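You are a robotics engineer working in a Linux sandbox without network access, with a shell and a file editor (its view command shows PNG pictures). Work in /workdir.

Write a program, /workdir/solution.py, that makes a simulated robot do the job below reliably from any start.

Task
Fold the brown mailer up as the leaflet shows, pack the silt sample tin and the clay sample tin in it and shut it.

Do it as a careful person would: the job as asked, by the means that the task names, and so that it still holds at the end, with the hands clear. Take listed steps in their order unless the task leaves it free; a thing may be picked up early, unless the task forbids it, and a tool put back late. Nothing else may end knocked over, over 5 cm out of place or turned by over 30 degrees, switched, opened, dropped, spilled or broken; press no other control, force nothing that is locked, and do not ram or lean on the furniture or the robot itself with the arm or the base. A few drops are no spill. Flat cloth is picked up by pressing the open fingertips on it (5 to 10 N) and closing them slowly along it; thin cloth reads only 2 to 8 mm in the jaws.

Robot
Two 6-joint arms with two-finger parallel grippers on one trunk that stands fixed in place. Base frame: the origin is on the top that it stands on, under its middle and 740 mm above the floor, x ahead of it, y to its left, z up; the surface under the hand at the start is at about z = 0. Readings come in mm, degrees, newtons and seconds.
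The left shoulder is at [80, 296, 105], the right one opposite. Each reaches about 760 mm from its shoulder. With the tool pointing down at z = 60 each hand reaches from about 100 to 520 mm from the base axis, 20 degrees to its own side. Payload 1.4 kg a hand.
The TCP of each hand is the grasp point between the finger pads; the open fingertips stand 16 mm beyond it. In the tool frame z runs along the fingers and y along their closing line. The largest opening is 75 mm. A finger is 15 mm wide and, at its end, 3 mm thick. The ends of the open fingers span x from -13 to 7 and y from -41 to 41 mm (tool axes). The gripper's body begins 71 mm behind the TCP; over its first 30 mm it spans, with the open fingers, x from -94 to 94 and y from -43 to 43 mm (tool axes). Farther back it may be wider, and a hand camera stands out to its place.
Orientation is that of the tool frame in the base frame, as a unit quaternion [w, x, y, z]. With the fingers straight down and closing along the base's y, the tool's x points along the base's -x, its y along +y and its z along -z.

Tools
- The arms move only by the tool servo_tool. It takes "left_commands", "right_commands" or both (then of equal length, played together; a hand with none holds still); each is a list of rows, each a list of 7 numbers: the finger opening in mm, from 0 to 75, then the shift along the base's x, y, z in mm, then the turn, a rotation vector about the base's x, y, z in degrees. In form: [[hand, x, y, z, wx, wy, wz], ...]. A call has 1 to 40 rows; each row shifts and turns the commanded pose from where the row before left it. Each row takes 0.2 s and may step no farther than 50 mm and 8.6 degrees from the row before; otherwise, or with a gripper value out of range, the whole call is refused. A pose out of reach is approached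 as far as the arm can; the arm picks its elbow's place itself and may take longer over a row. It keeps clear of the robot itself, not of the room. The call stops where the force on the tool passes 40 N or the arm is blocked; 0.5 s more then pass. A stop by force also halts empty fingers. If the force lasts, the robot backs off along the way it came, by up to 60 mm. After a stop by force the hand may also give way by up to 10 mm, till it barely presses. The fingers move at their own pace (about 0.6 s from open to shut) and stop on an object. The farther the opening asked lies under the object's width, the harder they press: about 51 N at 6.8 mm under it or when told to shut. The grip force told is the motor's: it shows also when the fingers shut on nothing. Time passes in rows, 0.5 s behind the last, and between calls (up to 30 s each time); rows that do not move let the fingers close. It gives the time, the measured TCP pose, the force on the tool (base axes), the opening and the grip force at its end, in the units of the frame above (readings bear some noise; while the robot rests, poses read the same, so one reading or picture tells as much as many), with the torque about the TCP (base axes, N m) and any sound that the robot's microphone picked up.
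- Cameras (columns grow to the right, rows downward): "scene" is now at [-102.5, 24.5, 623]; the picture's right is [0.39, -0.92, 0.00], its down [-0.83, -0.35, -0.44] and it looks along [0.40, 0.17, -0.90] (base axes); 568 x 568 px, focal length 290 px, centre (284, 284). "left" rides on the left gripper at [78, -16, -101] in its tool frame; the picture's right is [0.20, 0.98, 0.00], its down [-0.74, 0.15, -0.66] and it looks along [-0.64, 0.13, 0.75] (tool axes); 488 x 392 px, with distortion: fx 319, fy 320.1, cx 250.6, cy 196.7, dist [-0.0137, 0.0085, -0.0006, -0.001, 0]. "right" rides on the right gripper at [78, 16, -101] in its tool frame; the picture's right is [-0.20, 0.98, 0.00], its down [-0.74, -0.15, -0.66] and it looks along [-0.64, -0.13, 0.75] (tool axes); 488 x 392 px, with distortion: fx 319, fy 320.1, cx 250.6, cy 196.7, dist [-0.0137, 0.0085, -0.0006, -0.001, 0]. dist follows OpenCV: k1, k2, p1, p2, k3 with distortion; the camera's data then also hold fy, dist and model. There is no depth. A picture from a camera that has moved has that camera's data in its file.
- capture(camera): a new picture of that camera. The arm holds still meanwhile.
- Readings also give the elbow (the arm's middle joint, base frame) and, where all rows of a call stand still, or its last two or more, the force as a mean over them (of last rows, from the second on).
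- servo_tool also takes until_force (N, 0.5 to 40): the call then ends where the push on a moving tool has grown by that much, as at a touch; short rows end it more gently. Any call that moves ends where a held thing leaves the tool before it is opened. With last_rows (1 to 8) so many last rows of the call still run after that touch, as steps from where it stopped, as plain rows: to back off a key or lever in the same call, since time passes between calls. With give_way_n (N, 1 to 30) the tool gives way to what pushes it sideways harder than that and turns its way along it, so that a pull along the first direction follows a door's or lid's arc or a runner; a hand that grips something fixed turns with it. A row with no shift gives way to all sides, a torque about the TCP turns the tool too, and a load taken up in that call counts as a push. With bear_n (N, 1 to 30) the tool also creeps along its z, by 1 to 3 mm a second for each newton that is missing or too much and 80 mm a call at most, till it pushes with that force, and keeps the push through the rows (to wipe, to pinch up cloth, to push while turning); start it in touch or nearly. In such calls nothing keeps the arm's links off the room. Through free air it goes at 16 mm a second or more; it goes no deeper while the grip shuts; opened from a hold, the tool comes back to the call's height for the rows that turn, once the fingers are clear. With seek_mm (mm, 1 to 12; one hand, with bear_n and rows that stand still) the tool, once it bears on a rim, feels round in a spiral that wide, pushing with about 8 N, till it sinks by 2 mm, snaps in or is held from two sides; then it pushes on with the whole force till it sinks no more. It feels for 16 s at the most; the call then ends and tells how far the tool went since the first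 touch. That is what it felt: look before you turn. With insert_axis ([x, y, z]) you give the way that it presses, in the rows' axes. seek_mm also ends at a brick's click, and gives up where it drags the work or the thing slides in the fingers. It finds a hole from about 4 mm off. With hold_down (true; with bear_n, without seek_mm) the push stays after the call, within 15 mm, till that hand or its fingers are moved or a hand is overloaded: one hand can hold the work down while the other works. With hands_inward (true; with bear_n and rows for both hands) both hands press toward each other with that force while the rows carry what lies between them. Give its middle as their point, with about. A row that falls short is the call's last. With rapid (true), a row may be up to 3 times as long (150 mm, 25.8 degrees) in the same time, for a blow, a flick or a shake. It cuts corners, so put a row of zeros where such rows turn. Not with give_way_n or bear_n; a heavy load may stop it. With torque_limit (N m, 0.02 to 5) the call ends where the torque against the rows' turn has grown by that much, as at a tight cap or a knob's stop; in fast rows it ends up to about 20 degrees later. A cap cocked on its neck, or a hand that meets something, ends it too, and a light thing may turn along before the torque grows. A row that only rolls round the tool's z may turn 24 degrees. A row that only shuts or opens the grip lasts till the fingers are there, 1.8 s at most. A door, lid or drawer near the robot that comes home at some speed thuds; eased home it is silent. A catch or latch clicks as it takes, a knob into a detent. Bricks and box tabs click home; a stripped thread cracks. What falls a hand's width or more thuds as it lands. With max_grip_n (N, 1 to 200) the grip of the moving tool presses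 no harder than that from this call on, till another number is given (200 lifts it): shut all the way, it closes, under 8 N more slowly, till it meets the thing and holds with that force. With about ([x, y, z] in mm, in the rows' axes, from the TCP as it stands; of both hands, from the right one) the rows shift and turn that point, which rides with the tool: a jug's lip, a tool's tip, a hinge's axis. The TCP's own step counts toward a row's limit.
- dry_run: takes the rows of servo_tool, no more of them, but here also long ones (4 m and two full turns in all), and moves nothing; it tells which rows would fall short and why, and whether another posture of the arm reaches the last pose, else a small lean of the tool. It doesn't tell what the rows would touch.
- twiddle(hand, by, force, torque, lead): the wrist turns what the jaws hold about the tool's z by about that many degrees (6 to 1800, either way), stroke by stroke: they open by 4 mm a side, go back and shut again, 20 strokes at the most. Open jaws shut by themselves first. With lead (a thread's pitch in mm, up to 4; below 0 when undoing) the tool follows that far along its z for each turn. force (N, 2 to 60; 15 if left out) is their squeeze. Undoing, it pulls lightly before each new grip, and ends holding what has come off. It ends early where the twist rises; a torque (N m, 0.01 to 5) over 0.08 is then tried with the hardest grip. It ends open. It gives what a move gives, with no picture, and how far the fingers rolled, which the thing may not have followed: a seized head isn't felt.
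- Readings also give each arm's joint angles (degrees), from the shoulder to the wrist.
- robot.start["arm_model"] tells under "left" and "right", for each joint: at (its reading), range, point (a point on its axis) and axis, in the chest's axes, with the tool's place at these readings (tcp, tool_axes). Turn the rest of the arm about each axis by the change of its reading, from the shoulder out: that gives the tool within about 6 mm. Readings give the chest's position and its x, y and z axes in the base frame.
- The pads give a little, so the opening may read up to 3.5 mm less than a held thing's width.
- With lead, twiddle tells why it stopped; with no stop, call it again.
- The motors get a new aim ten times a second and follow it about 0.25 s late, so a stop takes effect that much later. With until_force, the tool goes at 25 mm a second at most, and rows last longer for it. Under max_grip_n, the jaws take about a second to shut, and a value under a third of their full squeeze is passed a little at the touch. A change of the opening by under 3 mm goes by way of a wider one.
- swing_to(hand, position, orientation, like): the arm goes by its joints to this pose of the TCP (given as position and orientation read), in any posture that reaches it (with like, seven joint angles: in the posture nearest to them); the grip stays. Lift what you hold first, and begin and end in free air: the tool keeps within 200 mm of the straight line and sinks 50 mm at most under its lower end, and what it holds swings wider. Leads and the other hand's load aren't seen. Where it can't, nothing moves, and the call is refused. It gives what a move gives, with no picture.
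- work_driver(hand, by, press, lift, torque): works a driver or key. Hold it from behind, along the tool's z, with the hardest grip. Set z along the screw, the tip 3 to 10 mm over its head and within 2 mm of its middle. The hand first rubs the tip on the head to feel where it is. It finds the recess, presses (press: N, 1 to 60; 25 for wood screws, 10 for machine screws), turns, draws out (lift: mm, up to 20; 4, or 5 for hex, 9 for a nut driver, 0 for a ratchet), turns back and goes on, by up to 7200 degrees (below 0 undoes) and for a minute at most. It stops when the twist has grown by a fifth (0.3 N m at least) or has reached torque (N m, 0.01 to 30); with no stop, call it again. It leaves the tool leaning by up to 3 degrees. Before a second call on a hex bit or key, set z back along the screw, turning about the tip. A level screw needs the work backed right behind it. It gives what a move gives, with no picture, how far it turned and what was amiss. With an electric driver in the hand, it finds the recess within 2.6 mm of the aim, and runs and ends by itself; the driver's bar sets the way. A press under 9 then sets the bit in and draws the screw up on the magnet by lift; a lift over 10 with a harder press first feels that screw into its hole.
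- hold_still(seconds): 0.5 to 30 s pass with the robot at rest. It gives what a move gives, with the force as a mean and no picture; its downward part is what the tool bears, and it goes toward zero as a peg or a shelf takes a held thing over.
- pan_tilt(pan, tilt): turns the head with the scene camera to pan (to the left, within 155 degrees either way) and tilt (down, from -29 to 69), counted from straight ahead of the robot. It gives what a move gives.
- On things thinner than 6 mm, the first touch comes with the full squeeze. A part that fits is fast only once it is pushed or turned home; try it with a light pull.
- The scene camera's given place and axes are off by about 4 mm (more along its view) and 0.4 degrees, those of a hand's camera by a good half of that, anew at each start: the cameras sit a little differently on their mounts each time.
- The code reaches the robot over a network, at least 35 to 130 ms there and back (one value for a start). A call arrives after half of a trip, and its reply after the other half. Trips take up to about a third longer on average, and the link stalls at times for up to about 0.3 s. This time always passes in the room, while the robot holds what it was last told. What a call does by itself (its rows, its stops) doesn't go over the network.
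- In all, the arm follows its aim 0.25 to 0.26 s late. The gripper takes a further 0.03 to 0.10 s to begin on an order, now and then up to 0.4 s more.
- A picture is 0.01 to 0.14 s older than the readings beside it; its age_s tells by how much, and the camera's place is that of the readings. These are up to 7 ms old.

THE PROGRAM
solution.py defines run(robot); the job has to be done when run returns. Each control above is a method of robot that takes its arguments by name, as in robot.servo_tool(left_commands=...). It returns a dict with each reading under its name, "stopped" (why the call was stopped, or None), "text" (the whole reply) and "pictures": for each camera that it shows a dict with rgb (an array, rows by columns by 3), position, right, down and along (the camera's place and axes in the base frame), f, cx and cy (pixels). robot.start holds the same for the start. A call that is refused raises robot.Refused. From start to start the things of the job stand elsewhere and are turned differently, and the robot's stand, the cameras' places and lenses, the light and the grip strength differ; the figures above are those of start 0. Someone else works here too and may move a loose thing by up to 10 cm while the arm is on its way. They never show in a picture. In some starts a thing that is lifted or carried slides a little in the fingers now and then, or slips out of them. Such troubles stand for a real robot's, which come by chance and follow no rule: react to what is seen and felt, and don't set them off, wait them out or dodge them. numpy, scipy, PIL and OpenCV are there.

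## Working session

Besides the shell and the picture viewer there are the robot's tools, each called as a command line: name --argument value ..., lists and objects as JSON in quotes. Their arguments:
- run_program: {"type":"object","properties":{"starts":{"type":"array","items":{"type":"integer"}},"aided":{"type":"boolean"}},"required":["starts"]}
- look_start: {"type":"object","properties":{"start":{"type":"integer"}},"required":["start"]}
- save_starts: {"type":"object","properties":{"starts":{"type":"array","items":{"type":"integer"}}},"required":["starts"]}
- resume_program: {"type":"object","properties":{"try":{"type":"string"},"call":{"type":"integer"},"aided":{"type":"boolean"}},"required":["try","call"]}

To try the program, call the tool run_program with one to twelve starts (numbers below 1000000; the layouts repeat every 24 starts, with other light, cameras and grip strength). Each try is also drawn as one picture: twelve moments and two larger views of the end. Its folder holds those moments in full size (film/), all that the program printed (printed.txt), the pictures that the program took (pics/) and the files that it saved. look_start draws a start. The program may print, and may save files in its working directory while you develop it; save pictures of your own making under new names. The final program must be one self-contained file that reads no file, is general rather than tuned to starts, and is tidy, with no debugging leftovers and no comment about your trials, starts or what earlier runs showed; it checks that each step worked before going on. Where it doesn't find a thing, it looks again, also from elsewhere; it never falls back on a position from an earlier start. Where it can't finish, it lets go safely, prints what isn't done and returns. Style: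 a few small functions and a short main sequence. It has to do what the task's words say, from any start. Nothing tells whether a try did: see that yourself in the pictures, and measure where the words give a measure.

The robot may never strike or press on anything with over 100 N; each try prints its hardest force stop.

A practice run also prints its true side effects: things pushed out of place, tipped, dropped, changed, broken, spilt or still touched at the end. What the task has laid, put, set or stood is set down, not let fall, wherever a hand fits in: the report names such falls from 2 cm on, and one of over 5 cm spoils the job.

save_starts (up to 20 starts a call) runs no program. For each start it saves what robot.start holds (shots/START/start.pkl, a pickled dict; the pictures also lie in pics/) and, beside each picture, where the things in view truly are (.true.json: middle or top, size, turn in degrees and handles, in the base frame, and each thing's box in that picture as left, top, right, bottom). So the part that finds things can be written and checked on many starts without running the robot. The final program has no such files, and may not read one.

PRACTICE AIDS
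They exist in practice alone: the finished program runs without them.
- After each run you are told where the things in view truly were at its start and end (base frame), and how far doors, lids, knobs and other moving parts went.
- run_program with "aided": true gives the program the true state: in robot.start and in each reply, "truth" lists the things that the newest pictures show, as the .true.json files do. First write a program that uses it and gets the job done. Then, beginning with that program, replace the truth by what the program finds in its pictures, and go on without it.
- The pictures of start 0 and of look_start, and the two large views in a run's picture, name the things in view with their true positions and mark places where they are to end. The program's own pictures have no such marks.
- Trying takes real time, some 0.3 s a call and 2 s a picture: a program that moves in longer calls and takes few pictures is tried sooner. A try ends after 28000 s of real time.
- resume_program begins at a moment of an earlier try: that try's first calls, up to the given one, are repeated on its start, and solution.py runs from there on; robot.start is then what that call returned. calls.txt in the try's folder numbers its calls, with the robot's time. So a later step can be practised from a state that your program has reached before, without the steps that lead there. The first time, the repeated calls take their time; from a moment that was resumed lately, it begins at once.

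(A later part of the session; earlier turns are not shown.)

```bash
cd /workdir; cat src/h_steps.py
```

```text
# ---------------------------------------------------------------- the steps

def expect(job, angles):
    job.mailer = job.mailer.but(angles)


def check(job, panel, least, angles):
    """Looks which of the angles the panel is at, and makes sure that it is folded far enough."""
    job.look(**{panel: angles})
    if job.mailer[panel] < least:
        raise Trouble(f'the {panel} panel does not stay folded')


def play_stroke(job, hand, ways):
    job.approach(hand, ways[0])
    job.stroke(hand, ways[1:])


def turn_pinched(job, hand, ways):
    """Plays a stroke that pinches a panel at its third waypoint. Backs out and gives False if no panel is felt there."""
    play_stroke(job, hand, ways[:3])
    felt = job.rig.holds_card(hand)
    job.stroke(hand, ways[3:] if felt else [replace(ways[1], stay=.6), replace(ways[0], step=12)])
    return felt


def pin_down(job, tip, axes, push):
    """The left hand presses the blank on the table."""
    pin = Way(tip, axes, 0, push).of('left')
    job.approach('left', pin.moved(Z * 45, push=(0, 0, 0)))
    job.rig.pin('left', *job.placed('left', [pin]))


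def prise(job, ways):
    """Gives the shift with which the fingertips met the table."""
    job.approach('right', ways[0].moved(Z * 45))
    shift = job.rig.land('right', *job.placed('right', ways[:1]))
    job.stroke('right', ways[1:], shift)
    return shift


def prise_wing(job):
    """Raises the lid's right wing a little, to lift the lid by."""
    pin_down(job, vec(-48, 150, 3), aim(180, 19, -60), (6, 0, -22))
    ways = prise_ways(vec(77, 168, 0), 0, 43, -90, 10, .35, 50)
    shift = prise(job, ways)
    job.stroke('right', [replace(ways[-1], push=(0, 0, 0), step=8).moved(X * 10), ways[0].moved(Z * 55, step=15)])
    job.lift('left')
    expect(job, {'right wing': 20})
    return shift * Z


def lift_lid(job):
    """Brings the back wall halfway up, with the lid."""
    if job.mailer['right wing']:
        job.look(**{'back': range(0, 80, 4), 'right wing': range(0, 61, 6)})
    if job.mailer['back'] < 8:
        expect(job, {'back': 0})
        lay_blank(job, leeway=1.7)
    shift = 0 if job.mailer['back'] or job.mailer['right wing'] > 12 else prise_wing(job)
    pin_down(job, vec(-48, 12, 3), aim(230, 23, -35), (2, 2.5, -19))
    ways = lid_scoop_ways(job.mailer['back']) if job.mailer['back'] else lid_lift_ways()
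    job.approach('right', ways[0])
    job.stroke('right', ways[1:], shift)
    job.lift('left')
    job.park('right')
    expect(job, {'back': 45, 'right wing': 22})
    check(job, 'back', 33, range(0, 80, 4))


def slide_forward(job, goal=(225, -25, -89)):
    """Makes room in front of the blank. Of each hand one finger pushes the back wall's foot and the other keeps
    the base from tipping."""
    push = Way(vec(74, 29, 7), aim(20, 27, 0), 56)
    clear = push.moved(Y * -11, step=12)
    for _ in range(3):
        if job.mailer['x'] > goal[0] - 12:
            return
        for hand in SIDE:
            job.approach(hand, clear.moved(Z * 40))
        for hand in SIDE:
            job.stroke(hand, [clear, push])
        poses = np.linspace(job.mailer.pose, goal, int(norm(job.mailer.misses(goal)) / 7) + 2)
        job.rig.play({hand: [(job.rig.command(hand, push.of(hand).placed(job.mailer.at(pose).frame)), push.gap)
                             for pose in poses] for hand in SIDE})
        job.mailer = job.mailer.at(goal).but({'back': 43})
        for hand in SIDE:
            job.stroke(hand, [clear, clear.moved((0, -4, 40), step=15)])
        job.park('right')
        job.look()
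    raise Trouble('the blank does not slide forward')


def raise_front(job):
    slide_forward(job)
    pin_down(job, vec(-41, 28, 3), aim(135, 25, 60), (0, -5, -24))
    ways = prise_ways(vec(-25, -54, 0), -90, 54.5, 90, 17, .15, 40)
    while job.mailer['front'] < 20:
        shift = prise(job, ways)
        job.stroke('right', [replace(ways[-1], push=(0, 0, 0), step=8).moved((0, -16, 8)), ways[0].moved((0, -4, 35))])
        expect(job, {'front': job.mailer['front'] + 11})
    job.look()
    expect(job, {'front': 19})
    job.stroke('right', front_ways(), shift * Z)
    job.lift('left', 75)
    job.park(*SIDE)
    expect(job, {'front': 91, 'left front ear': -33, 'right front ear': -33})
    job.look(front=range(0, 111, 10))
    if job.mailer['front'] < 70:
        expect(job, {'front': 19, 'left front ear': 0, 'right front ear': 0})
        raise Trouble('the front wall does not come up')


def take_hold(job, hand, u, lean):
    """Grips the front wall."""
    grip = front_grip(u, lean)
    for _ in range(3):
        off = 6 if job.mailer['back'] > 70 else 0
        above = grip.moved((22 * np.tan(np.radians(lean)), -off, 55), gap=56)
        job.approach(hand, above)
        job.stroke(hand, [grip.moved(-off * Y, gap=56, step=12), grip.moved(-Y, stay=1)])
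        if job.rig.holds_card(hand):
            return grip
        job.let_go(hand, 56)
        job.park(hand)
    raise Trouble('the front wall is not felt in the fingers')


def carry(job, hand, grip, goal, push):
    """Slides the gripped mailer to the goal (x, y, yaw) and holds it down there."""
    job.mailer = job.mailer.at(goal)
    job.stroke(hand, [grip.moved(Z * 2, step=12), replace(grip, push=-push * Z)])
    job.look()


def pose_for(hand, x, y, yaw):
    return (x, y, yaw) if hand == 'right' else (x, -y, -180 - yaw)


def release(job, holder):
    job.park(OTHER[holder])
    job.let_go(holder)
    job.park(holder)


def raise_back(job):
    carry(job, 'right', take_hold(job, 'right', 25, 0), (162, 10, -90), 5)
    release(job, 'right')
    job.look(back=range(30, 101, 5))
    pin_down(job, vec(-155, 10, 3), aim(180, 20, 90), (0, 2, -24))
    play_stroke(job, 'right', back_ways(min(job.mailer['back'], 80)))
    job.lift('left', 75)
    job.park(*SIDE)
    expect(job, {'back': 90, 'left back ear': -18, 'right back ear': -18})
    check(job, 'back', 80, range(30, 111, 5))


def straighten(job, hand):
    """Makes sure that the back wall is upright."""
    for least in (87, 85, 83, 83):
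        job.look(back=range(56, 101, 4))
        if job.mailer['back'] > least:
            return
        play_stroke(job, hand, upright_ways(job.mailer['back']))
        expect(job, {'back': 88})
    raise Trouble('the back wall does not stay upright')


def ear_angle(tip):
    """About how far fingertips at this place in the mailer's frame have turned an ear."""
    arm = np.abs(tip) * [1, -1, 0] - vec(85, -52.5, 0)
    return bearing(arm) + np.degrees(np.arcsin(7 / max(7, norm(arm))))


def push_ear(job, hand, pushing, leaving):
    play_stroke(job, hand, pushing)
    behind = wrap(ear_angle(pushing[-1].tip) - ear_angle(job.mailer.frame.into(job.rig.here(hand).tip)))
    job.stroke(hand, leaving)
    if behind > 24:
        raise Trouble(f'a {hand} ear jams')


def fold_ears(job, hand):
    holder, back, front = OTHER[hand], f'{hand} back ear', f'{hand} front ear'
    grip = take_hold(job, holder, 40, 30)
    if job.mailer[back] < 40:
        carry(job, holder, grip, pose_for(hand, 182, 28, -92), 12)
        push_ear(job, hand, *BACK_EAR_OVER)
        expect(job, {back: 50})
        job.park(hand)
    carry(job, holder, grip, pose_for(hand, 224, 36, -92), 12)
    for ear, ways, angles in ((back, BACK_EAR_HOME, {back: 92, 'back': 74}), (front, FRONT_EAR_HOME, {front: 90})):
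        if job.mailer[ear] < 80:
            push_ear(job, hand, *ways)
            expect(job, angles)
    straighten(job, hand)
    if job.mailer[f'{hand} wing'] > 10:
        if not turn_pinched(job, hand, wing_back_ways()):
            raise Trouble('the raised wing is not felt in the fingers')
        expect(job, {f'{hand} wing': -3})
    release(job, holder)
    for ear in (back, front):
        check(job, ear, 80, range(-45, 51, 12))


def is_locked(job, hand):
    """Whether both tabs of this side have been heard to click home."""
    return job.rig.clicks >= job.clicks_before.setdefault(hand, job.rig.clicks) + 2


def side_angles(hand, *angles):
    return {f'{hand} {panel}': angle for panel, angle in zip(('wall', 'rim', 'lining'), angles)}


def side_up_ways(job, hand):
    return SIDE_UP_AGAIN if job.mailer[f'{hand} lining'] else SIDE_UP


def ready_side(job, hand):
    """Turns this side to the hand, and makes sure that its wall stands up far enough to get a finger under."""
    wall, pose = f'{hand} wall', pose_for(hand, 205, 0, -62)
    if job.mailer[wall] < 20 or not job.mailer.is_near(pose, (25, 25, 8)):
        grip = take_hold(job, hand, 25, 0)
        carry(job, hand, grip, pose, 5)
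        if job.mailer[wall] < 20:
            job.stroke(hand, tumble_ways(grip))
            expect(job, {wall: 32})
        job.let_go(hand)
    job.approach(hand, side_up_ways(job, hand)[0])
    picture, states = job.picture('scene'), [(angle, 0, 0) for angle in range(0, 41, 4)] + [(52, 55, 63), (85, 81, 90)]
    job.mailer = max((job.mailer.but(side_angles(hand, *state)) for state in states), key=lambda m: agreement(picture, m)[0])
    if job.mailer[wall] < 20:
        raise Trouble(f'the {hand} side wall does not stay up')


def roll_side_in(job, hand):
    holder = OTHER[hand]
    ready_side(job, hand)
    job.stroke(holder, [replace(take_hold(job, holder, 43, 30), push=-15 * Z)])
    play_stroke(job, hand, side_up_ways(job, hand))
    expect(job, side_angles(hand, 52, 55, 63))
    job.stroke(hand, LINING_DOWN)
    for gap in (9, 8.2, 7.4, 6.6, 5.5):
        if not is_locked(job, hand):
            *ready, draw = tab_ways(gap)
            job.stroke(hand, ready)
            job.stroke(hand, [draw], until_force=28)
    job.rig.follow(hand, [job.rig.here(hand).moved(Z * 3, gap=0, stay=1)])
    job.stroke(hand, SIDE_LEAVE)
    if not is_locked(job, hand):
        raise Trouble(f'the {hand} side wall is not heard to lock')
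    release(job, holder)


def lock_side(job, hand):
    try:
        if not is_locked(job, hand):
            roll_side_in(job, hand)
    finally:
        if is_locked(job, hand):
            expect(job, side_angles(hand, 90, 81, 99))


def put_in(job, hand, u):
    """Sets the held tin down in the mailer at u."""
    entry = Way(vec(190, -10, 78), aim(0, 0, 0))
    down = Way(vec(-SIDE[hand] * u, -3, GRIP_HEIGHT + CARD), entry.axes)
    job.approach(hand, entry)
    if job.rig.holds_tin(hand):
        job.stroke(hand, [down.moved(Z * 69, step=20)])
        set_down(job, hand, *job.placed(hand, [down]), 56)
        job.stroke(hand, [replace(entry, gap=56, step=25)])
    job.park(hand)


def loose_tins(job):
    return [foot for foot in job.tins if (np.abs(job.mailer.frame.into(foot)) > (70, 40, FAR)).any()]


def pack_tins(job):
    for _ in range(16):
        job.tins = loose_tins(job)
        job.look()
        search_tins(job, job.mailer.frame.p)
        loose = loose_tins(job)
        if not loose:
            job.tins = []
            return
        taking = job.best_of([option for hand in SIDE for option in grip_options(hand, loose[0])])
        first = job.mailer.frame.into(min(job.tins, key=lambda foot: norm(foot - job.mailer.frame.p)))[0]
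        if not taking and not move_aside(job, loose[0]):
            raise Trouble('a sample tin is out of reach')
        if taking and pick_up(job, *taking):
            put_in(job, taking[0], 28 * SIDE[taking[0]] if len(loose) == 2 else first - 56 * np.sign(first))
    raise Trouble('a sample tin does not stay in the fingers')


def read_lid(job):
    """Looks from the side at which angles the lid and its flap stand."""
    job.approach('right', LID_VIEW)
    picture = job.picture('right')
    tried = [job.mailer.but({'back': 90, 'lid': lid, 'flap': flap}) for lid in range(-10, 91, 5) for flap in range(15, 91, 15)]
    mailer = max(tried, key=lambda m: agreement(picture, m)[0])
    mailer = fit_outline(picture, mailer, {'x': 3, 'y': 3, 'z': 3, 'yaw': 2, 'lid': 4, 'flap': 8}, (12, 8, 5, 3))[0]
    expect(job, {name: mailer[name] for name in ('back', 'lid', 'flap')})
    return mailer['lid'], mailer['flap']


def fold_lid(job, hand):
    holder = OTHER[hand]
    carry(job, holder, take_hold(job, holder, 40, 30), pose_for(hand, 200 if job.leaflet_home else 215, 45, -86), 12)
    if job.mailer['flap'] < 45:
        if not turn_pinched(job, hand, flap_ways()) and read_lid(job)[1] < 45:
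            raise Trouble('the flap is not felt in the fingers')
        expect(job, {'flap': 66})
    if job.mailer[f'{hand} wing'] < 45:
        play_stroke(job, hand, wing_ways())
        expect(job, {f'{hand} wing': 96})
    release(job, holder)
    check(job, f'{hand} wing', 45, (0, 15, 30))


def shut_lid(job):
    lid, flap = read_lid(job)
    if lid < 83:
        play_stroke(job, 'right', (tuck_ways(lid, flap) if lid < 68 else LID_HOME[-1:]) + LID_HOME)
        expect(job, {'lid': 90, 'flap': 90})
        if read_lid(job)[0] < 83:
            raise Trouble('the lid does not stay shut')
    job.park('right')


def put_leaflet_back(job):
    if job.leaflet_home:
        if leaflet_distance(job.leaflet_home, job.mailer.place(EDGE_POINT, EDGE_PANEL)).min() < 6:
            play_stroke(job, 'right', SHOVE)
            job.mailer = job.mailer.at(job.mailer.pose - X * 70)
        slide_leaflet(job, job.leaflet_home, 20)


STEPS = (('finding the blank', survey), ('learning the arms', learn_errors), ('moving the tins aside', clear_table),
         ('moving the leaflet aside', make_room), ('laying the blank ready', lay_blank),
         ('learning the arms there', learn_errors),
         ('lifting the lid', lift_lid), ('raising the front wall', raise_front), ('raising the back wall', raise_back),
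         ('folding the right ears', fold_ears, 'right'), ('folding the left ears', fold_ears, 'left'),
         ('locking the right side', lock_side, 'right'), ('locking the left side', lock_side, 'left'),
         ('packing the tins', pack_tins),
         ('folding the flap and right wing', fold_lid, 'right'), ('folding the left wing', fold_lid, 'left'),
         ('shutting the lid', shut_lid), ('putting the leaflet back', put_leaflet_back))


def withdraw(job):
    """Sets down or lets go whatever the hands are at, parks them and looks where the mailer has got to."""
    for hand in SIDE:
        with suppress(Trouble, job.rig.robot.Refused):
            here = job.rig.here(hand)
            if job.rig.holds_tin(hand):
                job.rig.follow(hand, [here.moved(Z * (GRIP_HEIGHT - here.tip[2]))], until_force=20)
                job.let_go(hand, 60)
            elif here.tip[2] < 170:
                job.let_go(hand, max(40, here.gap))
    for hand in (*SIDE, *SIDE):
        with suppress(Trouble, job.rig.robot.Refused):
            job.park(hand)
    if job.mailer:
        with suppress(Trouble):
            job.look()


def persist(job, step, *arguments, tries=5):
    """Does a step, beginning it afresh when it goes wrong."""
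    for left in reversed(range(tries)):
        try:
            return step(job, *arguments)
        except (Trouble, job.rig.robot.Refused, ValueError, IndexError) as trouble:
            withdraw(job)
            if not left:
                raise Trouble(trouble) from None


def run(robot):
    job = Job(robot)
    for number, (_, *step) in enumerate(STEPS):
        try:
            persist(job, *step)
        except Trouble as trouble:
            print(f'Stopped because {trouble}. Not done:', ', '.join(name for name, *_ in STEPS[number:]))
            return
    print('The mailer is folded, packed and shut.')
```

```bash
cd /workdir; cat src/f_blank.py
```

```text
# ---------------------------------------------------------------- getting to know the place

CELL = 10
GROUND = np.stack(np.meshgrid(np.arange(-400, 801, CELL), np.arange(-800, 801, CELL), [0.], indexing='ij'), -1)[:, :, 0]


def on_ground(layer, points, coarse=1):
    cells = np.rint((points[..., :2] - GROUND[0, 0, :2]) / (CELL * coarse)).astype(int)
    return layer[np.clip(cells[..., 0], 0, layer.shape[0] - 1), np.clip(cells[..., 1], 0, layer.shape[1] - 1)]


def table_map(picture, mailer):
    """How far each cell of the ground is inside the table: the smooth, bright surface round the blank."""
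    pixels = picture.project(GROUND)
    light = np.log(picture.sample(cv2.medianBlur(picture.rgb.sum(2), 5), pixels) + .01)
    apart = mailer.distance(GROUND)
    seen = (picture.sample(picture.clear, pixels) > .5) & (apart > 12)
    near = seen & (apart < 50)
    smooth = cv2.morphologyEx(light, cv2.MORPH_GRADIENT, np.ones((2, 2))) < .07
    alike = seen & smooth & (np.abs(light - np.median(light[near]) + .05) < .4)
    patches = cv2.connectedComponents(alike.astype(np.uint8), connectivity=4)[1]
    table = np.isin(patches, patches[near & alike]) | (apart < 5)
    nearest = distance_transform_edt(~(seen | table), return_distances=False, return_indices=True)
    table = cv2.morphologyEx(table[tuple(nearest)].astype(np.uint8), cv2.MORPH_CLOSE, np.ones((13, 13)))
    return CELL * distance_transform_edt(cv2.medianBlur(table, 11))


def widen_span(job, places):
    """Where things lie far out on the table, there is room beyond them."""
    for hand in SIDE:
        job.span[hand] = np.max([job.span[hand], *(outwards(hand, place) * (2, 3) - (300, 765) for place in places)], 0)


def note_tins(job, picture):
    """Takes the tins that the picture shows in place of the nearest known ones, and gives them."""
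    seen = find_tins(picture)
    apart = [(min([FAR] + [norm(foot - other) for other in seen]), foot) for foot in job.tins]
    job.tins = (seen + [foot for distance, foot in sorted(apart, key=lambda a: -a[0]) if distance > 45])[:2]
    widen_span(job, seen)
    return seen


def find_blank(job, views):
    """Finds the blank in these views of the head's camera, and from its outline how that camera truly sits."""
    found = []
    for picture, _ in views:
        mailer = spot_blank(picture)
        seen = [Sighting('scene', *view, None, edges, 0) for view in views if (edges := blank_edges(view[0], mailer))]
        found += [(seen, mailer)] if seen else []
    if not found:
        raise Trouble('the blank is not seen')
    seen, mailer = max(found, key=lambda f: sum(len(s.edges.pixels) for s in f[0]))
    job.rig.errors, (job.mailer,) = calibrate(seen, [mailer], [])
    for picture, read in views:
        picture.camera = true_camera('scene', read, None, job.rig.errors)


def survey(job):
    """Finds the leaflet, the blank and the table with the head's camera. The head turns little, as a shelf may be behind it."""
    rig = job.rig
    first = rig.picture('scene', None, rig.robot.start['pictures']['scene'])[0]
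    job.leaflet = find_leaflet([first], spot_blank(first))
    first.hide(STAND, job.leaflet)
    note_tins(job, first)
    job.park(*SIDE)
    views = []
    for pan in (-30, 30, 0):
        rig.call('pan_tilt', pan=pan, tilt=64)
        views.append(rig.picture('scene'))
    find_blank(job, views)
    pictures = [picture for picture, _ in views]
    job.leaflet = find_leaflet(pictures, job.mailer) or job.leaflet
    for picture in pictures:
        picture.hide(STAND, job.leaflet)
        note_tins(job, picture)
    job.table = table_map(pictures[-1], job.mailer)
    widen_span(job, job.mailer.frame.out(EDGE_POINT))


def viewpoints(job, hand, targets, distances):
    """Postures, with ample room round the hand, in which its camera looks at the targets; and the camera's frames."""
    count, mount = len(targets), job.rig.mounts[hand]
    R = (rot(Z, job.random.uniform(0, 360, count)) @ rot(Y, job.random.uniform(130, 180, count))
         @ rot(Z, job.random.uniform(0, 360, count)))
    eyes = targets - R[..., 2] * job.random.uniform(*distances, (count, 1))
    axes = R @ mount.R.T
    q = job.rig.posture_for(hand, eyes + axes @ (TIP - mount.p), axes)
    good = np.flatnonzero((spare(q) > 8) & (np.abs(q[:, 4] - 90) < 60))
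    gaps = job.gaps(hand, q[good], 75)[1]
    good = good[((gaps - ROOM_IN_TRANSIT).min(1) > [16, 15, 35, 35, 25, 25, 10]).all(1)]
    return q[good], [Frame(eyes[k], R[k]) for k in good]


def spread_views(job, hand, count):
    """Postures that show much of the blank's outline and are as unlike each other and earlier ones as can be."""
    for samples, distances in ((2500, (200, 330)), (10000, (250, 400)), (30000, (300, 480))):
        targets = job.mailer.frame.out(job.random.uniform((-70, -30, 0), (70, 140, 0), (samples, 3)))
        q, cameras = viewpoints(job, hand, targets, distances)
        if len(q) > 40:
            break
    lens, outline = job.rig.lenses[hand], job.mailer.place(EDGE_POINT, EDGE_PANEL)[::9]
    size = np.array(lens.clear.shape[::-1])
    shown = np.array([(np.abs(lens.project(outline, camera) / size - .5) < .48).all(1).mean() for camera in cameras])
    q = q[shown > min(.55, np.percentile(shown, 60))]
    used = [posture(hand, s.tool_read.p, s.tool_read.R) for s in job.sightings if s.camera == hand] or [PARK]
    chosen = []
    for _ in range(count):
        chosen.append(q[norm((q[:, None] - np.array(used + chosen)) * [1.5, 1.5, 1.5, 1, 1, .6]).min(1).argmax()])
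    tour = [job.rig.q(hand)]
    while chosen:
        tour.append(chosen.pop(int(np.abs(np.array(chosen) - tour[-1]).max(1).argmin())))
    return tour[1:]


def sighting(job, camera):
    picture, read = job.rig.picture(camera, job.leaflet)
    edges = blank_edges(picture, job.mailer)
    return [Sighting(camera, picture, read, camera in SIDE and job.rig.read(camera), edges, len(job.lies))] if edges else []


def touch_blank(job, hand):
    spots = job.mailer.frame.out(np.array([(0, v, CARD) for v in range(-70, 221, 40)] + [(u, 0, CARD) for u in (-170, 170)]))
    found = job.best_of([(hand, abs(norm(spot - arm_base(hand)) - 230) / 10,
                          [Way(spot + Z * z, aim(0, 0, roll)) for z in (45, 0)]) for spot in spots for roll in range(0, 360, 30)],
                        alone=True)
    if found:
        with suppress(NoWay):
            job.reach(hand, found[1][0])
            job.rig.land(hand, found[1][1])
            job.lift(hand)
        job.park(hand)


def refit(job):
    job.rig.errors, job.lies = calibrate(job.sightings, job.lies, job.rig.touches)
    job.mailer = job.lies[-1]
    job.look()


def learn_errors(job, views=7):
    """Works out how far the arms and cameras are from their readings by looking at the flat blank from many postures
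    and by touching it."""
    for hand in SIDE:
        for _ in range(3):
            job.look()
            lie, seen = job.mailer, sighting(job, 'scene')
            for q in spread_views(job, hand, views):
                with suppress(NoWay):
                    job.travel(hand, q, 75)
                    seen += sighting(job, hand)
            job.park(hand)
            job.look()
            if len(seen) > views - 2 and norm(job.mailer.frame.p - lie.frame.p) < 3:
                break
        else:
            raise Trouble(f'the {hand} camera does not make out the blank')
        job.sightings += seen
        job.lies.append(lie)
    refit(job)
    for hand in SIDE:
        touch_blank(job, hand)
    refit(job)


# ---------------------------------------------------------------- the tins

GRIP_HEIGHT = 6


def search_tins(job, *likely):
    """Looks with the head's camera and then, till both tins are known, with the hands' at the likely spots and all round."""
    note_tins(job, job.picture('scene'))
    around = [vec(x, y * s, 0) for x, y in ((60, 130), (130, 470), (300, 200), (340, 440), (480, 480)) for s in (1, -1)]
    for spot in (*likely, *around):
        if len(job.tins) == 2:
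            break
        hand = 'left' if spot[1] > 0 else 'right'
        job.park(OTHER[hand])
        q, _ = viewpoints(job, hand, np.tile(spot, (1500, 1)), (230, 300))
        for goal in q[np.argsort(np.abs(q - job.rig.q(hand)).max(1))[:3]]:
            with suppress(NoWay):
                job.travel(hand, goal, 75)
                for camera in ('scene', hand):
                    note_tins(job, job.picture(camera))
                break
    job.park(*SIDE)
    if len(job.tins) < 2:
        raise Trouble('a sample tin is not seen')


def grip_options(hand, foot, leans=()):
    """Ways to grip a tin that stands here, from straight above or with these leans."""
    turned = [(0, aim(0, 0, roll)) for roll in range(0, 360, 10)]
    turned += [(lean, aim(azimuth, lean, roll)) for lean in leans for azimuth in range(0, 360, 10) for roll in (0, 180)]
    grips = [(lean, Way(foot + Z * GRIP_HEIGHT, axes, 75)) for lean, axes in turned]
    return [(hand, 2 * lean, [grip.moved(grip.axes[:, 2] * -60), grip]) for lean, grip in grips]


def pick_up(job, hand, ways):
    """Grips the tin at the last waypoint and lifts it off the table. False if it is elsewhere or does not stay in the fingers."""
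    rig, foot = job.rig, ways[-1].tip * [1, 1, 0]
    job.reach(hand, ways[0])
    job.tins = [other for other in job.tins if norm(other - foot) > 1]
    shift = min((seen - foot for seen in note_tins(job, job.picture(hand))), key=norm, default=X * FAR)
    if norm(shift) > 12:
        if len(job.tins) < 2:
            search_tins(job, foot)
        return False
    above, grip = (way.moved(shift, step=15) for way in ways)
    near, lifted = above.moved(grip.axes[:, 2] * 25), grip.moved(Z * 25, gap=0, step=12)
    if not job.can_follow(hand, [near, grip, replace(lifted, gap=2 * TIN_RADIUS)]):
        return False
    rig.follow(hand, [near])
    if rig.follow(hand, [grip], until_force=22):
        rig.follow(hand, [replace(grip, gap=0, stay=.8), lifted])
        if rig.holds_tin(hand):
            job.tins = [other for other in job.tins if norm(other - foot) > 20]
            return True
    rig.follow(hand, [above])
    return False


def set_down(job, hand, down, gap):
    """Lowers the held tin to the waypoint, or till it stands, and opens the fingers."""
    rig = job.rig
    rig.follow(hand, [down.moved(Z * 18, gap=0, step=20)])
    if not rig.follow(hand, [replace(down, gap=0, step=4)], until_force=20):
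        down = rig.here(hand)
    rig.follow(hand, [replace(down, gap=0, stay=.2), replace(down, gap=gap, stay=.8),
                      down.moved(down.axes[:, 2] * -70, gap=gap, step=20)])


def rest_options(job, hand, grip):
    """Ways to set down a tin, held so, out of the way and within easy reach."""
    options, others = [], [foot for foot in job.tins if norm(foot - grip.tip) > 20]
    for foot in (vec(x, y * SIDE[hand], 0) for x in (140, 180, 215, 290) for y in (375, 400, 440, 480)):
        if job.mailer.distance(foot) > 70 and norm(foot - grip.tip) > 40 and all(norm(foot - other) > 105 for other in others):
            sure = on_ground(job.table, foot) > 50
            cost = norm(foot - vec(215, 400 * SIDE[hand], 0)) / 20 if sure else norm(foot - arm_base(hand))
            for turn in range(0, 360, 15):
                down = Way(foot + Z * GRIP_HEIGHT, rot(Z, turn) @ grip.axes, 75)
                options.append((hand, cost + abs(wrap(turn)) / 60, [down.moved(Z * 25), down]))
    return options


def move_aside(job, foot):
    """Makes one try at standing the tin beside an arm. False if neither hand has the room to try."""
    for hand in sorted(SIDE, key=lambda h: norm(foot - arm_base(h))):
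        taking = job.best_of(grip_options(hand, foot, (10, 20, 35)))
        leaving = taking and job.best_of(rest_options(job, hand, taking[1][-1]))
        if leaving:
            break
    else:
        return False
    if pick_up(job, *taking):
        above, down = leaving[1]
        job.reach(hand, replace(above, gap=0))
        if job.rig.holds_tin(hand):
            set_down(job, hand, down, 75)
            job.tins.append(down.tip * [1, 1, 0])
        job.park(hand)
    return True


def clear_table(job):
    """Finds both tins and moves those that stand where the mailer is to be folded."""
    for _ in range(12):
        search_tins(job)
        if not any(move_aside(job, foot) for foot in sorted(job.tins, key=lambda foot: abs(foot[1])) if abs(foot[1]) < 350):
            return
    raise Trouble('a sample tin does not stay in the fingers')


# ---------------------------------------------------------------- the leaflet

WORK_MIDDLE = vec(250, 0, 0)


def leaflet_grips(frames):
    """Ways to grip a side edge of the leaflet where it stands in each of these frames."""
    options = []
    for hand, end, height, tilt, roll in product(SIDE, (-1, 1), (190, 225, 260), (0, 15), (0, 180)):
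        axes = SHEET.R @ rot(Z, end * tilt) @ rot(Y, -90 * end) @ rot(Z, 90 + roll)
        grip = Way(SHEET.out(vec(188 * end, height, -1)), axes, 56, step=12)
        options.append((hand, 0, [way.placed(frame) for frame in frames for way in (grip.moved(axes[:, 2] * -60), grip)]))
    return options


def slide_leaflet(job, goal, slack):
    """Takes the leaflet by a side edge and slides it to within the slack of the goal."""
    rig = job.rig
    for _ in range(4):
        job.park(*SIDE)
        leaflet = find_leaflet([rig.picture('scene')[0]], job.mailer) or job.leaflet
        job.leaflet = None
        found = job.best_of(leaflet_grips((leaflet, goal)))
        job.leaflet = leaflet
        if norm(leaflet.p - goal.p) < slack:
            return
        if not found:
            break
        hand, (before, grip, after, there) = found
        job.reach(hand, before)
        rig.follow(hand, [grip, replace(grip, gap=0, stay=1)])
        if rig.holds_card(hand):
            rig.follow(hand, [replace(there, gap=0, step=8, stay=.4)])
            job.leaflet, grip, before = goal, there, after
        rig.follow(hand, [replace(grip, stay=.8), before])
    raise Trouble('the leaflet does not slide')


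def make_room(job):
    """Slides the leaflet along its length if it stands where the mailer is to be folded."""
    if job.leaflet and leaflet_distance(job.leaflet, WORK_MIDDLE) < 120:
        home = job.leaflet_home = job.leaflet_home or job.leaflet
        slid = (Frame(home.out(X * length), home.R) for length in sorted(range(-500, 501, 10), key=abs))
        slide_leaflet(job, next(frame for frame in slid if leaflet_distance(frame, WORK_MIDDLE) > 195), 45)


# ---------------------------------------------------------------- sliding the flat blank

FRICTION_MIDDLE, FRICTION_RADIUS = vec(0, 51.5, 0), 132
PUSH_LEAN, PUSH_RUN_UP, PUSH_LAG = 18, 13, 5


def push_table():
    """Every push on an edge, in the blank's frame: the fingertip's path, and the blank's shift and turn along it."""
    right = [(202, -24, 180), (202, 0, 180), (202, 24, 180), (178, 49.3, -90), (178, -49.3, 90), (160, 50, -90),
             (160, -50, 90), (133, 77, 180), (133, -77, 180), (114, 143, 146), (120, 169, 180), (102, 194, -114),
             (30, 262, -90), (30, -108.5, 90), (68, -108.5, 90)]
    paths, shifts, turns = [], [], []
    for u, v, inward in right + [(-u, v, 180 - inward) for u, v, inward in right] + [(0, 262, -90)]:
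        for slant in (-10, 0, 10):
            point, force = vec(u, v, 0), heading(inward + slant)
            spin = np.cross(point - FRICTION_MIDDLE, force)[2] / FRICTION_RADIUS ** 2
            speed = norm(force + spin * np.cross(Z, point - FRICTION_MIDDLE))
            for length in (14, 22, 32, 45, 65, 90, 115, 145):
                travel = np.linspace(0, length, 7) / speed
                turn = np.degrees(spin * travel)
                shift = rot(Z, turn / 2) @ (force - spin * np.cross(Z, FRICTION_MIDDLE))
                shift *= (travel * np.sinc(turn / 360))[:, None]
                path = shift + rot(Z, turn) @ (point + PUSH_LAG * heading(inward))
                paths.append(np.r_[[point - PUSH_RUN_UP * heading(inward)], path])
                shifts.append(shift)
                turns.append(turn)
    return np.array(paths), np.array(shifts), np.array(turns)


PUSH_PATH, PUSH_SHIFT, PUSH_TURN = push_table()
PUSH_COST = 1 + norm(PUSH_PATH[:, -1] - PUSH_PATH[:, 1]) / 60


def push_axes(azimuth, roll):
    """The fingers trail, so that the arm's give lifts them rather than digs them in."""
    return aim(azimuth, PUSH_LEAN, roll) @ rot(Y, -14)


def reach_map(job):
    """For cells of the ground and twelve directions, one bit for each hand and roll that can push there."""
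    cells = GROUND[::3, ::3]
    bits = np.zeros((*cells.shape[:2], 12), int)
    for first, hand in zip((0, 12), SIDE):
        near = (np.abs(norm(cells - arm_base(hand)) - 360) < 235) & (cells[..., 0] > -130) & (cells[..., 0] < 520)
        for direction, roll in np.ndindex(12, 12):
            free = job.ease(hand, cells[near], push_axes(30 * direction, 30 * roll), alone=True) > 8
            bits[near, direction] |= free << (first + roll)
    return bits


def plan_push(job, bits, goal, slack, inside):
    """The first of the fewest and shortest pushes found that bring the blank to the goal (x, y, yaw); None if none are.

    A beam search, in which the blank's middle stays so far inside the table."""
    outline = EDGE_POINT[::12]
    room = np.min([norm(GROUND - foot) - TIN_RADIUS for foot in job.tins]
                  + [leaflet_distance(job.leaflet, GROUND) if job.leaflet else GROUND[..., 2] + FAR], 0)
    least = min(15, on_ground(room, job.mailer.frame.out(outline)).min() - 3)
    poses, costs, firsts, visited, best = job.mailer.pose[None], np.zeros(1), None, set(), (FAR, None)
    for _ in range(14):
        R, places = rot(Z, poses[:, 2]), poses * [1, 1, 0]
        paths = PUSH_PATH[:, [0, 4, 7]] @ np.swapaxes(R, 1, 2)[:, None] + places[:, None, None]
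        shared = np.bitwise_and.reduce(on_ground(bits, paths, 3), axis=2)
        direction = np.rint(bearing(paths[:, :, 2] - paths[:, :, 0]) / 30).astype(int)[..., None] + [-1, 0, 1]
        able = np.take_along_axis(shared, direction % 12, 2).any(2) & (on_ground(job.table, paths) > 20).all(2)
        able &= (on_ground(room, paths) > 15).all(2)
        if firsts is None:
            able[:, job.barred] = False
        parent, push = np.nonzero(able)
        after = places[parent] + apply(R[parent], PUSH_SHIFT[push, -1]) + (poses[parent, 2] + PUSH_TURN[push, -1])[:, None] * Z
        middle = after * [1, 1, 0] + rot(Z, after[:, 2]) @ FRICTION_MIDDLE
        miss = np.abs(pose_misses(after, goal) / slack).max(1)
        away = norm(middle - np.r_[goal[:2], 0] - rot(Z, goal[2]) @ FRICTION_MIDDLE) / 35
        costs, firsts = costs[parent] + PUSH_COST[push], push if firsts is None else firsts[parent]
        totals = costs + np.where(miss < .7, 2 * miss, 2 + away + np.abs(wrap(after[:, 2] - goal[2])) / 10)
        order = np.flatnonzero((totals < best[0]) & (on_ground(job.table, middle) >= inside))
        order = order[np.argsort(totals[order])[:6000]]
        stages = rot(Z, poses[parent[order], 2:] + PUSH_TURN[push[order]][:, 2::2])
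        swept = (outline @ np.swapaxes(stages, 2, 3) + places[parent[order], None, None]
                 + (PUSH_SHIFT[push[order]][:, 2::2] @ np.swapaxes(R[parent[order]], 1, 2))[:, :, None])
        kept = []
        for k in order[on_ground(room, swept).min((1, 2)) >= least]:
            key = tuple(np.rint(after[k] / [20, 20, 8]))
            if miss[k] < .7:
                best = min(best, (totals[k], firsts[k]))
            elif key not in visited and len(kept) < 250:
                visited.add(key)
                kept.append(k)
        if not kept:
            break
        poses, costs, firsts = after[kept], costs[kept], firsts[kept]
    return best[1]


def push_blank(job, push):
    """Makes one of the table's pushes. False if no hand can, or there is no table to start from."""
    path, frame = PUSH_PATH[push], job.mailer.frame
    along = heading(bearing(path[-1] - path[1]))
    options = [(hand, abs(turn) / 5, [Way(tip, push_axes(bearing(along) + turn, roll)).placed(frame)
                                      for tip in (path[0] + Z * 45, path[0], path[4], path[-1], path[-1] + Z * 45)])
               for hand in SIDE for turn in range(-45, 46, 15) for roll in range(0, 360, 15)]
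    found = job.best_of(options, alone=True)
    if not found:
        return False
    hand, (above, start, *_) = found
    job.park(OTHER[hand])
    try:
        job.reach(hand, above)
        job.look()
        if norm(job.mailer.frame.out(path[0]) - start.tip) > 5:
            return True
        shift = job.rig.land(hand, start)
    except NoWay:
        return False
    job.rig.follow(hand, [replace(start, tip=frame.out(tip) + shift - Z * min(5, 1 + 2 * k), step=5,
                                  push=frame.R @ along * 3 - Z * 2) for k, tip in enumerate(path[1:])])
    job.lift(hand)
    x, y, _ = frame.out(PUSH_SHIFT[push, -1])
    job.mailer = job.mailer.at((x, y, wrap(job.mailer['yaw'] + PUSH_TURN[push, -1])))
    job.look()
    return True


def lay_blank(job, leeway=1):
    """Slides the blank, push by push on its edges, to where both hands can work on it."""
    room = leaflet_distance(job.leaflet, np.array([(330, 70, 0), (330, -150, 0)])).min() if job.leaflet else FAR
    depth = np.clip(room - 50, 16, 30)
    goal, slack, bits = (87 + depth / 2, 4, -94.5), vec(depth / 2, 15, 5), None
    for count in range(40):
        if job.mailer.is_near(goal, max(leeway, .6 + count / 25) * slack):
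            return job.park(*SIDE)
        bits = reach_map(job) if bits is None else bits
        plans = (plan_push(job, bits, goal, slack, inside) for inside in (120, 85, 50))
        push = next((push for push in plans if push is not None), None)
        if push is None:
            raise Trouble('no way is found to slide the blank into place')
        job.barred += [other for other, path in enumerate(PUSH_PATH)
                       if norm(path[0] - PUSH_PATH[push, 0]) < 1 and norm(path[-1] - PUSH_PATH[push, -1]) < 25]
        if push_blank(job, push):
            job.barred = []
    raise Trouble('the blank does not slide into place')
```

View /workdir/runs/099_start157/film.png

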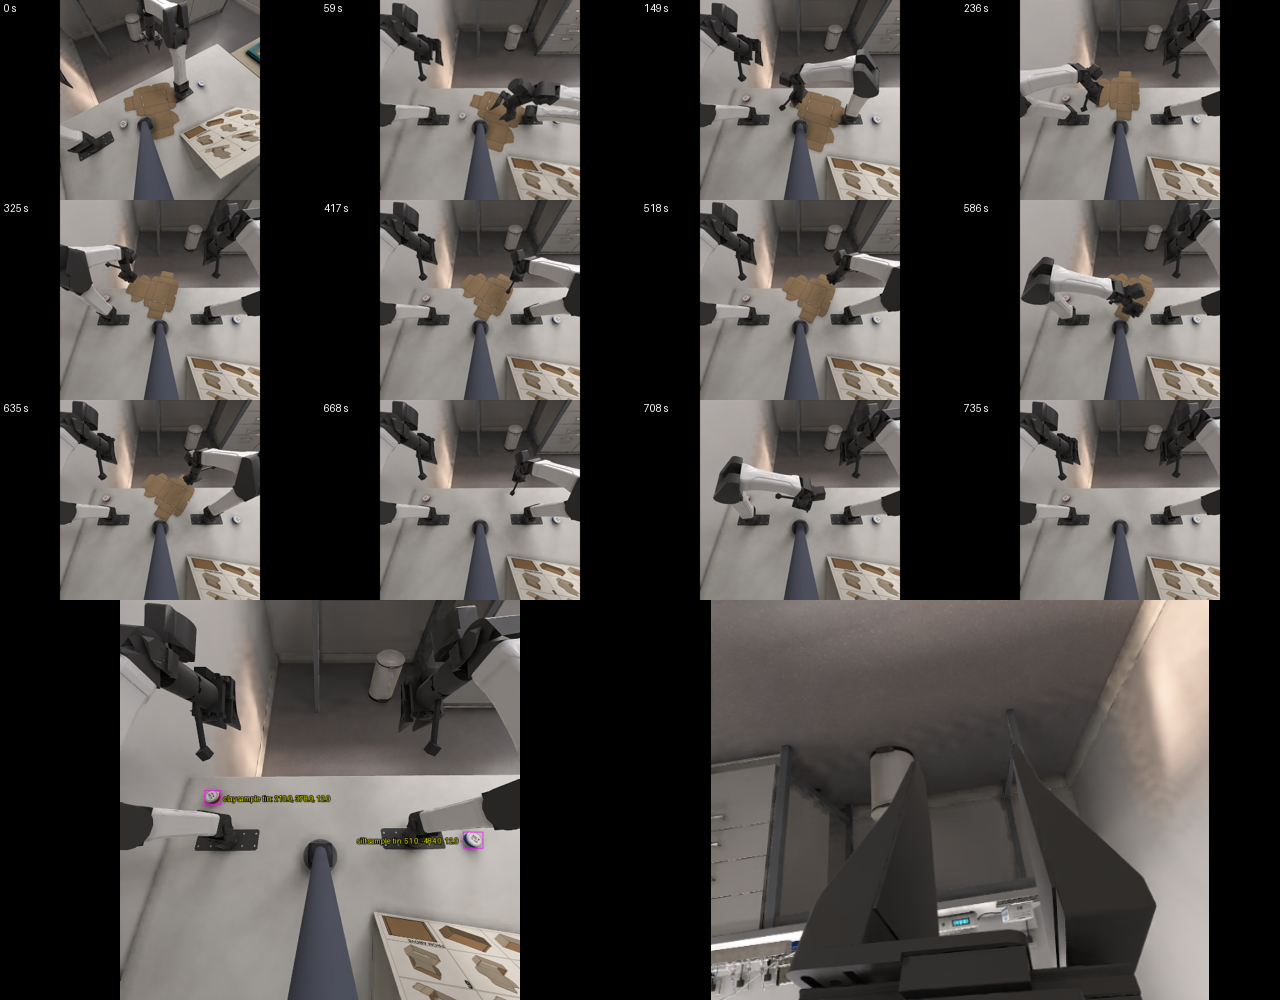

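```bash
cd /workdir/runs/099_start157; cat printed.txt | tail; ls pics | grep -v json | wc -l; ls pics | grep scene.png | tr '\n' ' '; head -5 calls.txt; wc -l calls.txt
```

```text
Stopped because the mailer is not made out. Not done: laying the blank ready, learning the arms there, lifting the lid, raising the front wall, raising the back wall, folding the right ears, folding the left ears, locking the right side, locking the left side, packing the tins, folding the flap and right wing, folding the left wing, shutting the lid, putting the leaflet back
82
000_scene.png 009_scene.png 011_scene.png 013_scene.png 014_scene.png 015_scene.png 044_scene.png 045_scene.png 046_scene.png 075_scene.png 076_scene.png 101_scene.png 102_scene.png 119_scene.png 123_scene.png 132_scene.png 138_scene.png 147_scene.png 152_scene.png 162_scene.png 167_scene.png 176_scene.png 179_scene.png 187_scene.png 190_scene.png 202_scene.png 215_scene.png 228_scene.png 240_scene.png 252_scene.png 264_scene.png 276_scene.png 288_scene.png 296_scene.png 299_scene.png 307_scene.png 312_scene.png 324_scene.png 336_scene.png 348_scene.png 360_scene.png 372_scene.png 386_scene.png 395_scene.png 400_scene.png 412_scene.png 424_scene.png 436_scene.png 448_scene.png 462_scene.png 470_scene.png 475_scene.png 487_scene.png 499_scene.png 511_scene.png 523_scene.png 527_scene.png 530_scene.png 534_scene.png 537_scene.png 541_scene.png 544_scene.png 548_scene.png 551_scene.png 555_scene.png 1 1.2 s dry_run
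2 3.4 s servo_tool
3 4.3 s swing_to
4 4.4 s dry_run
5 6.7 s servo_tool
530 calls.txt
```

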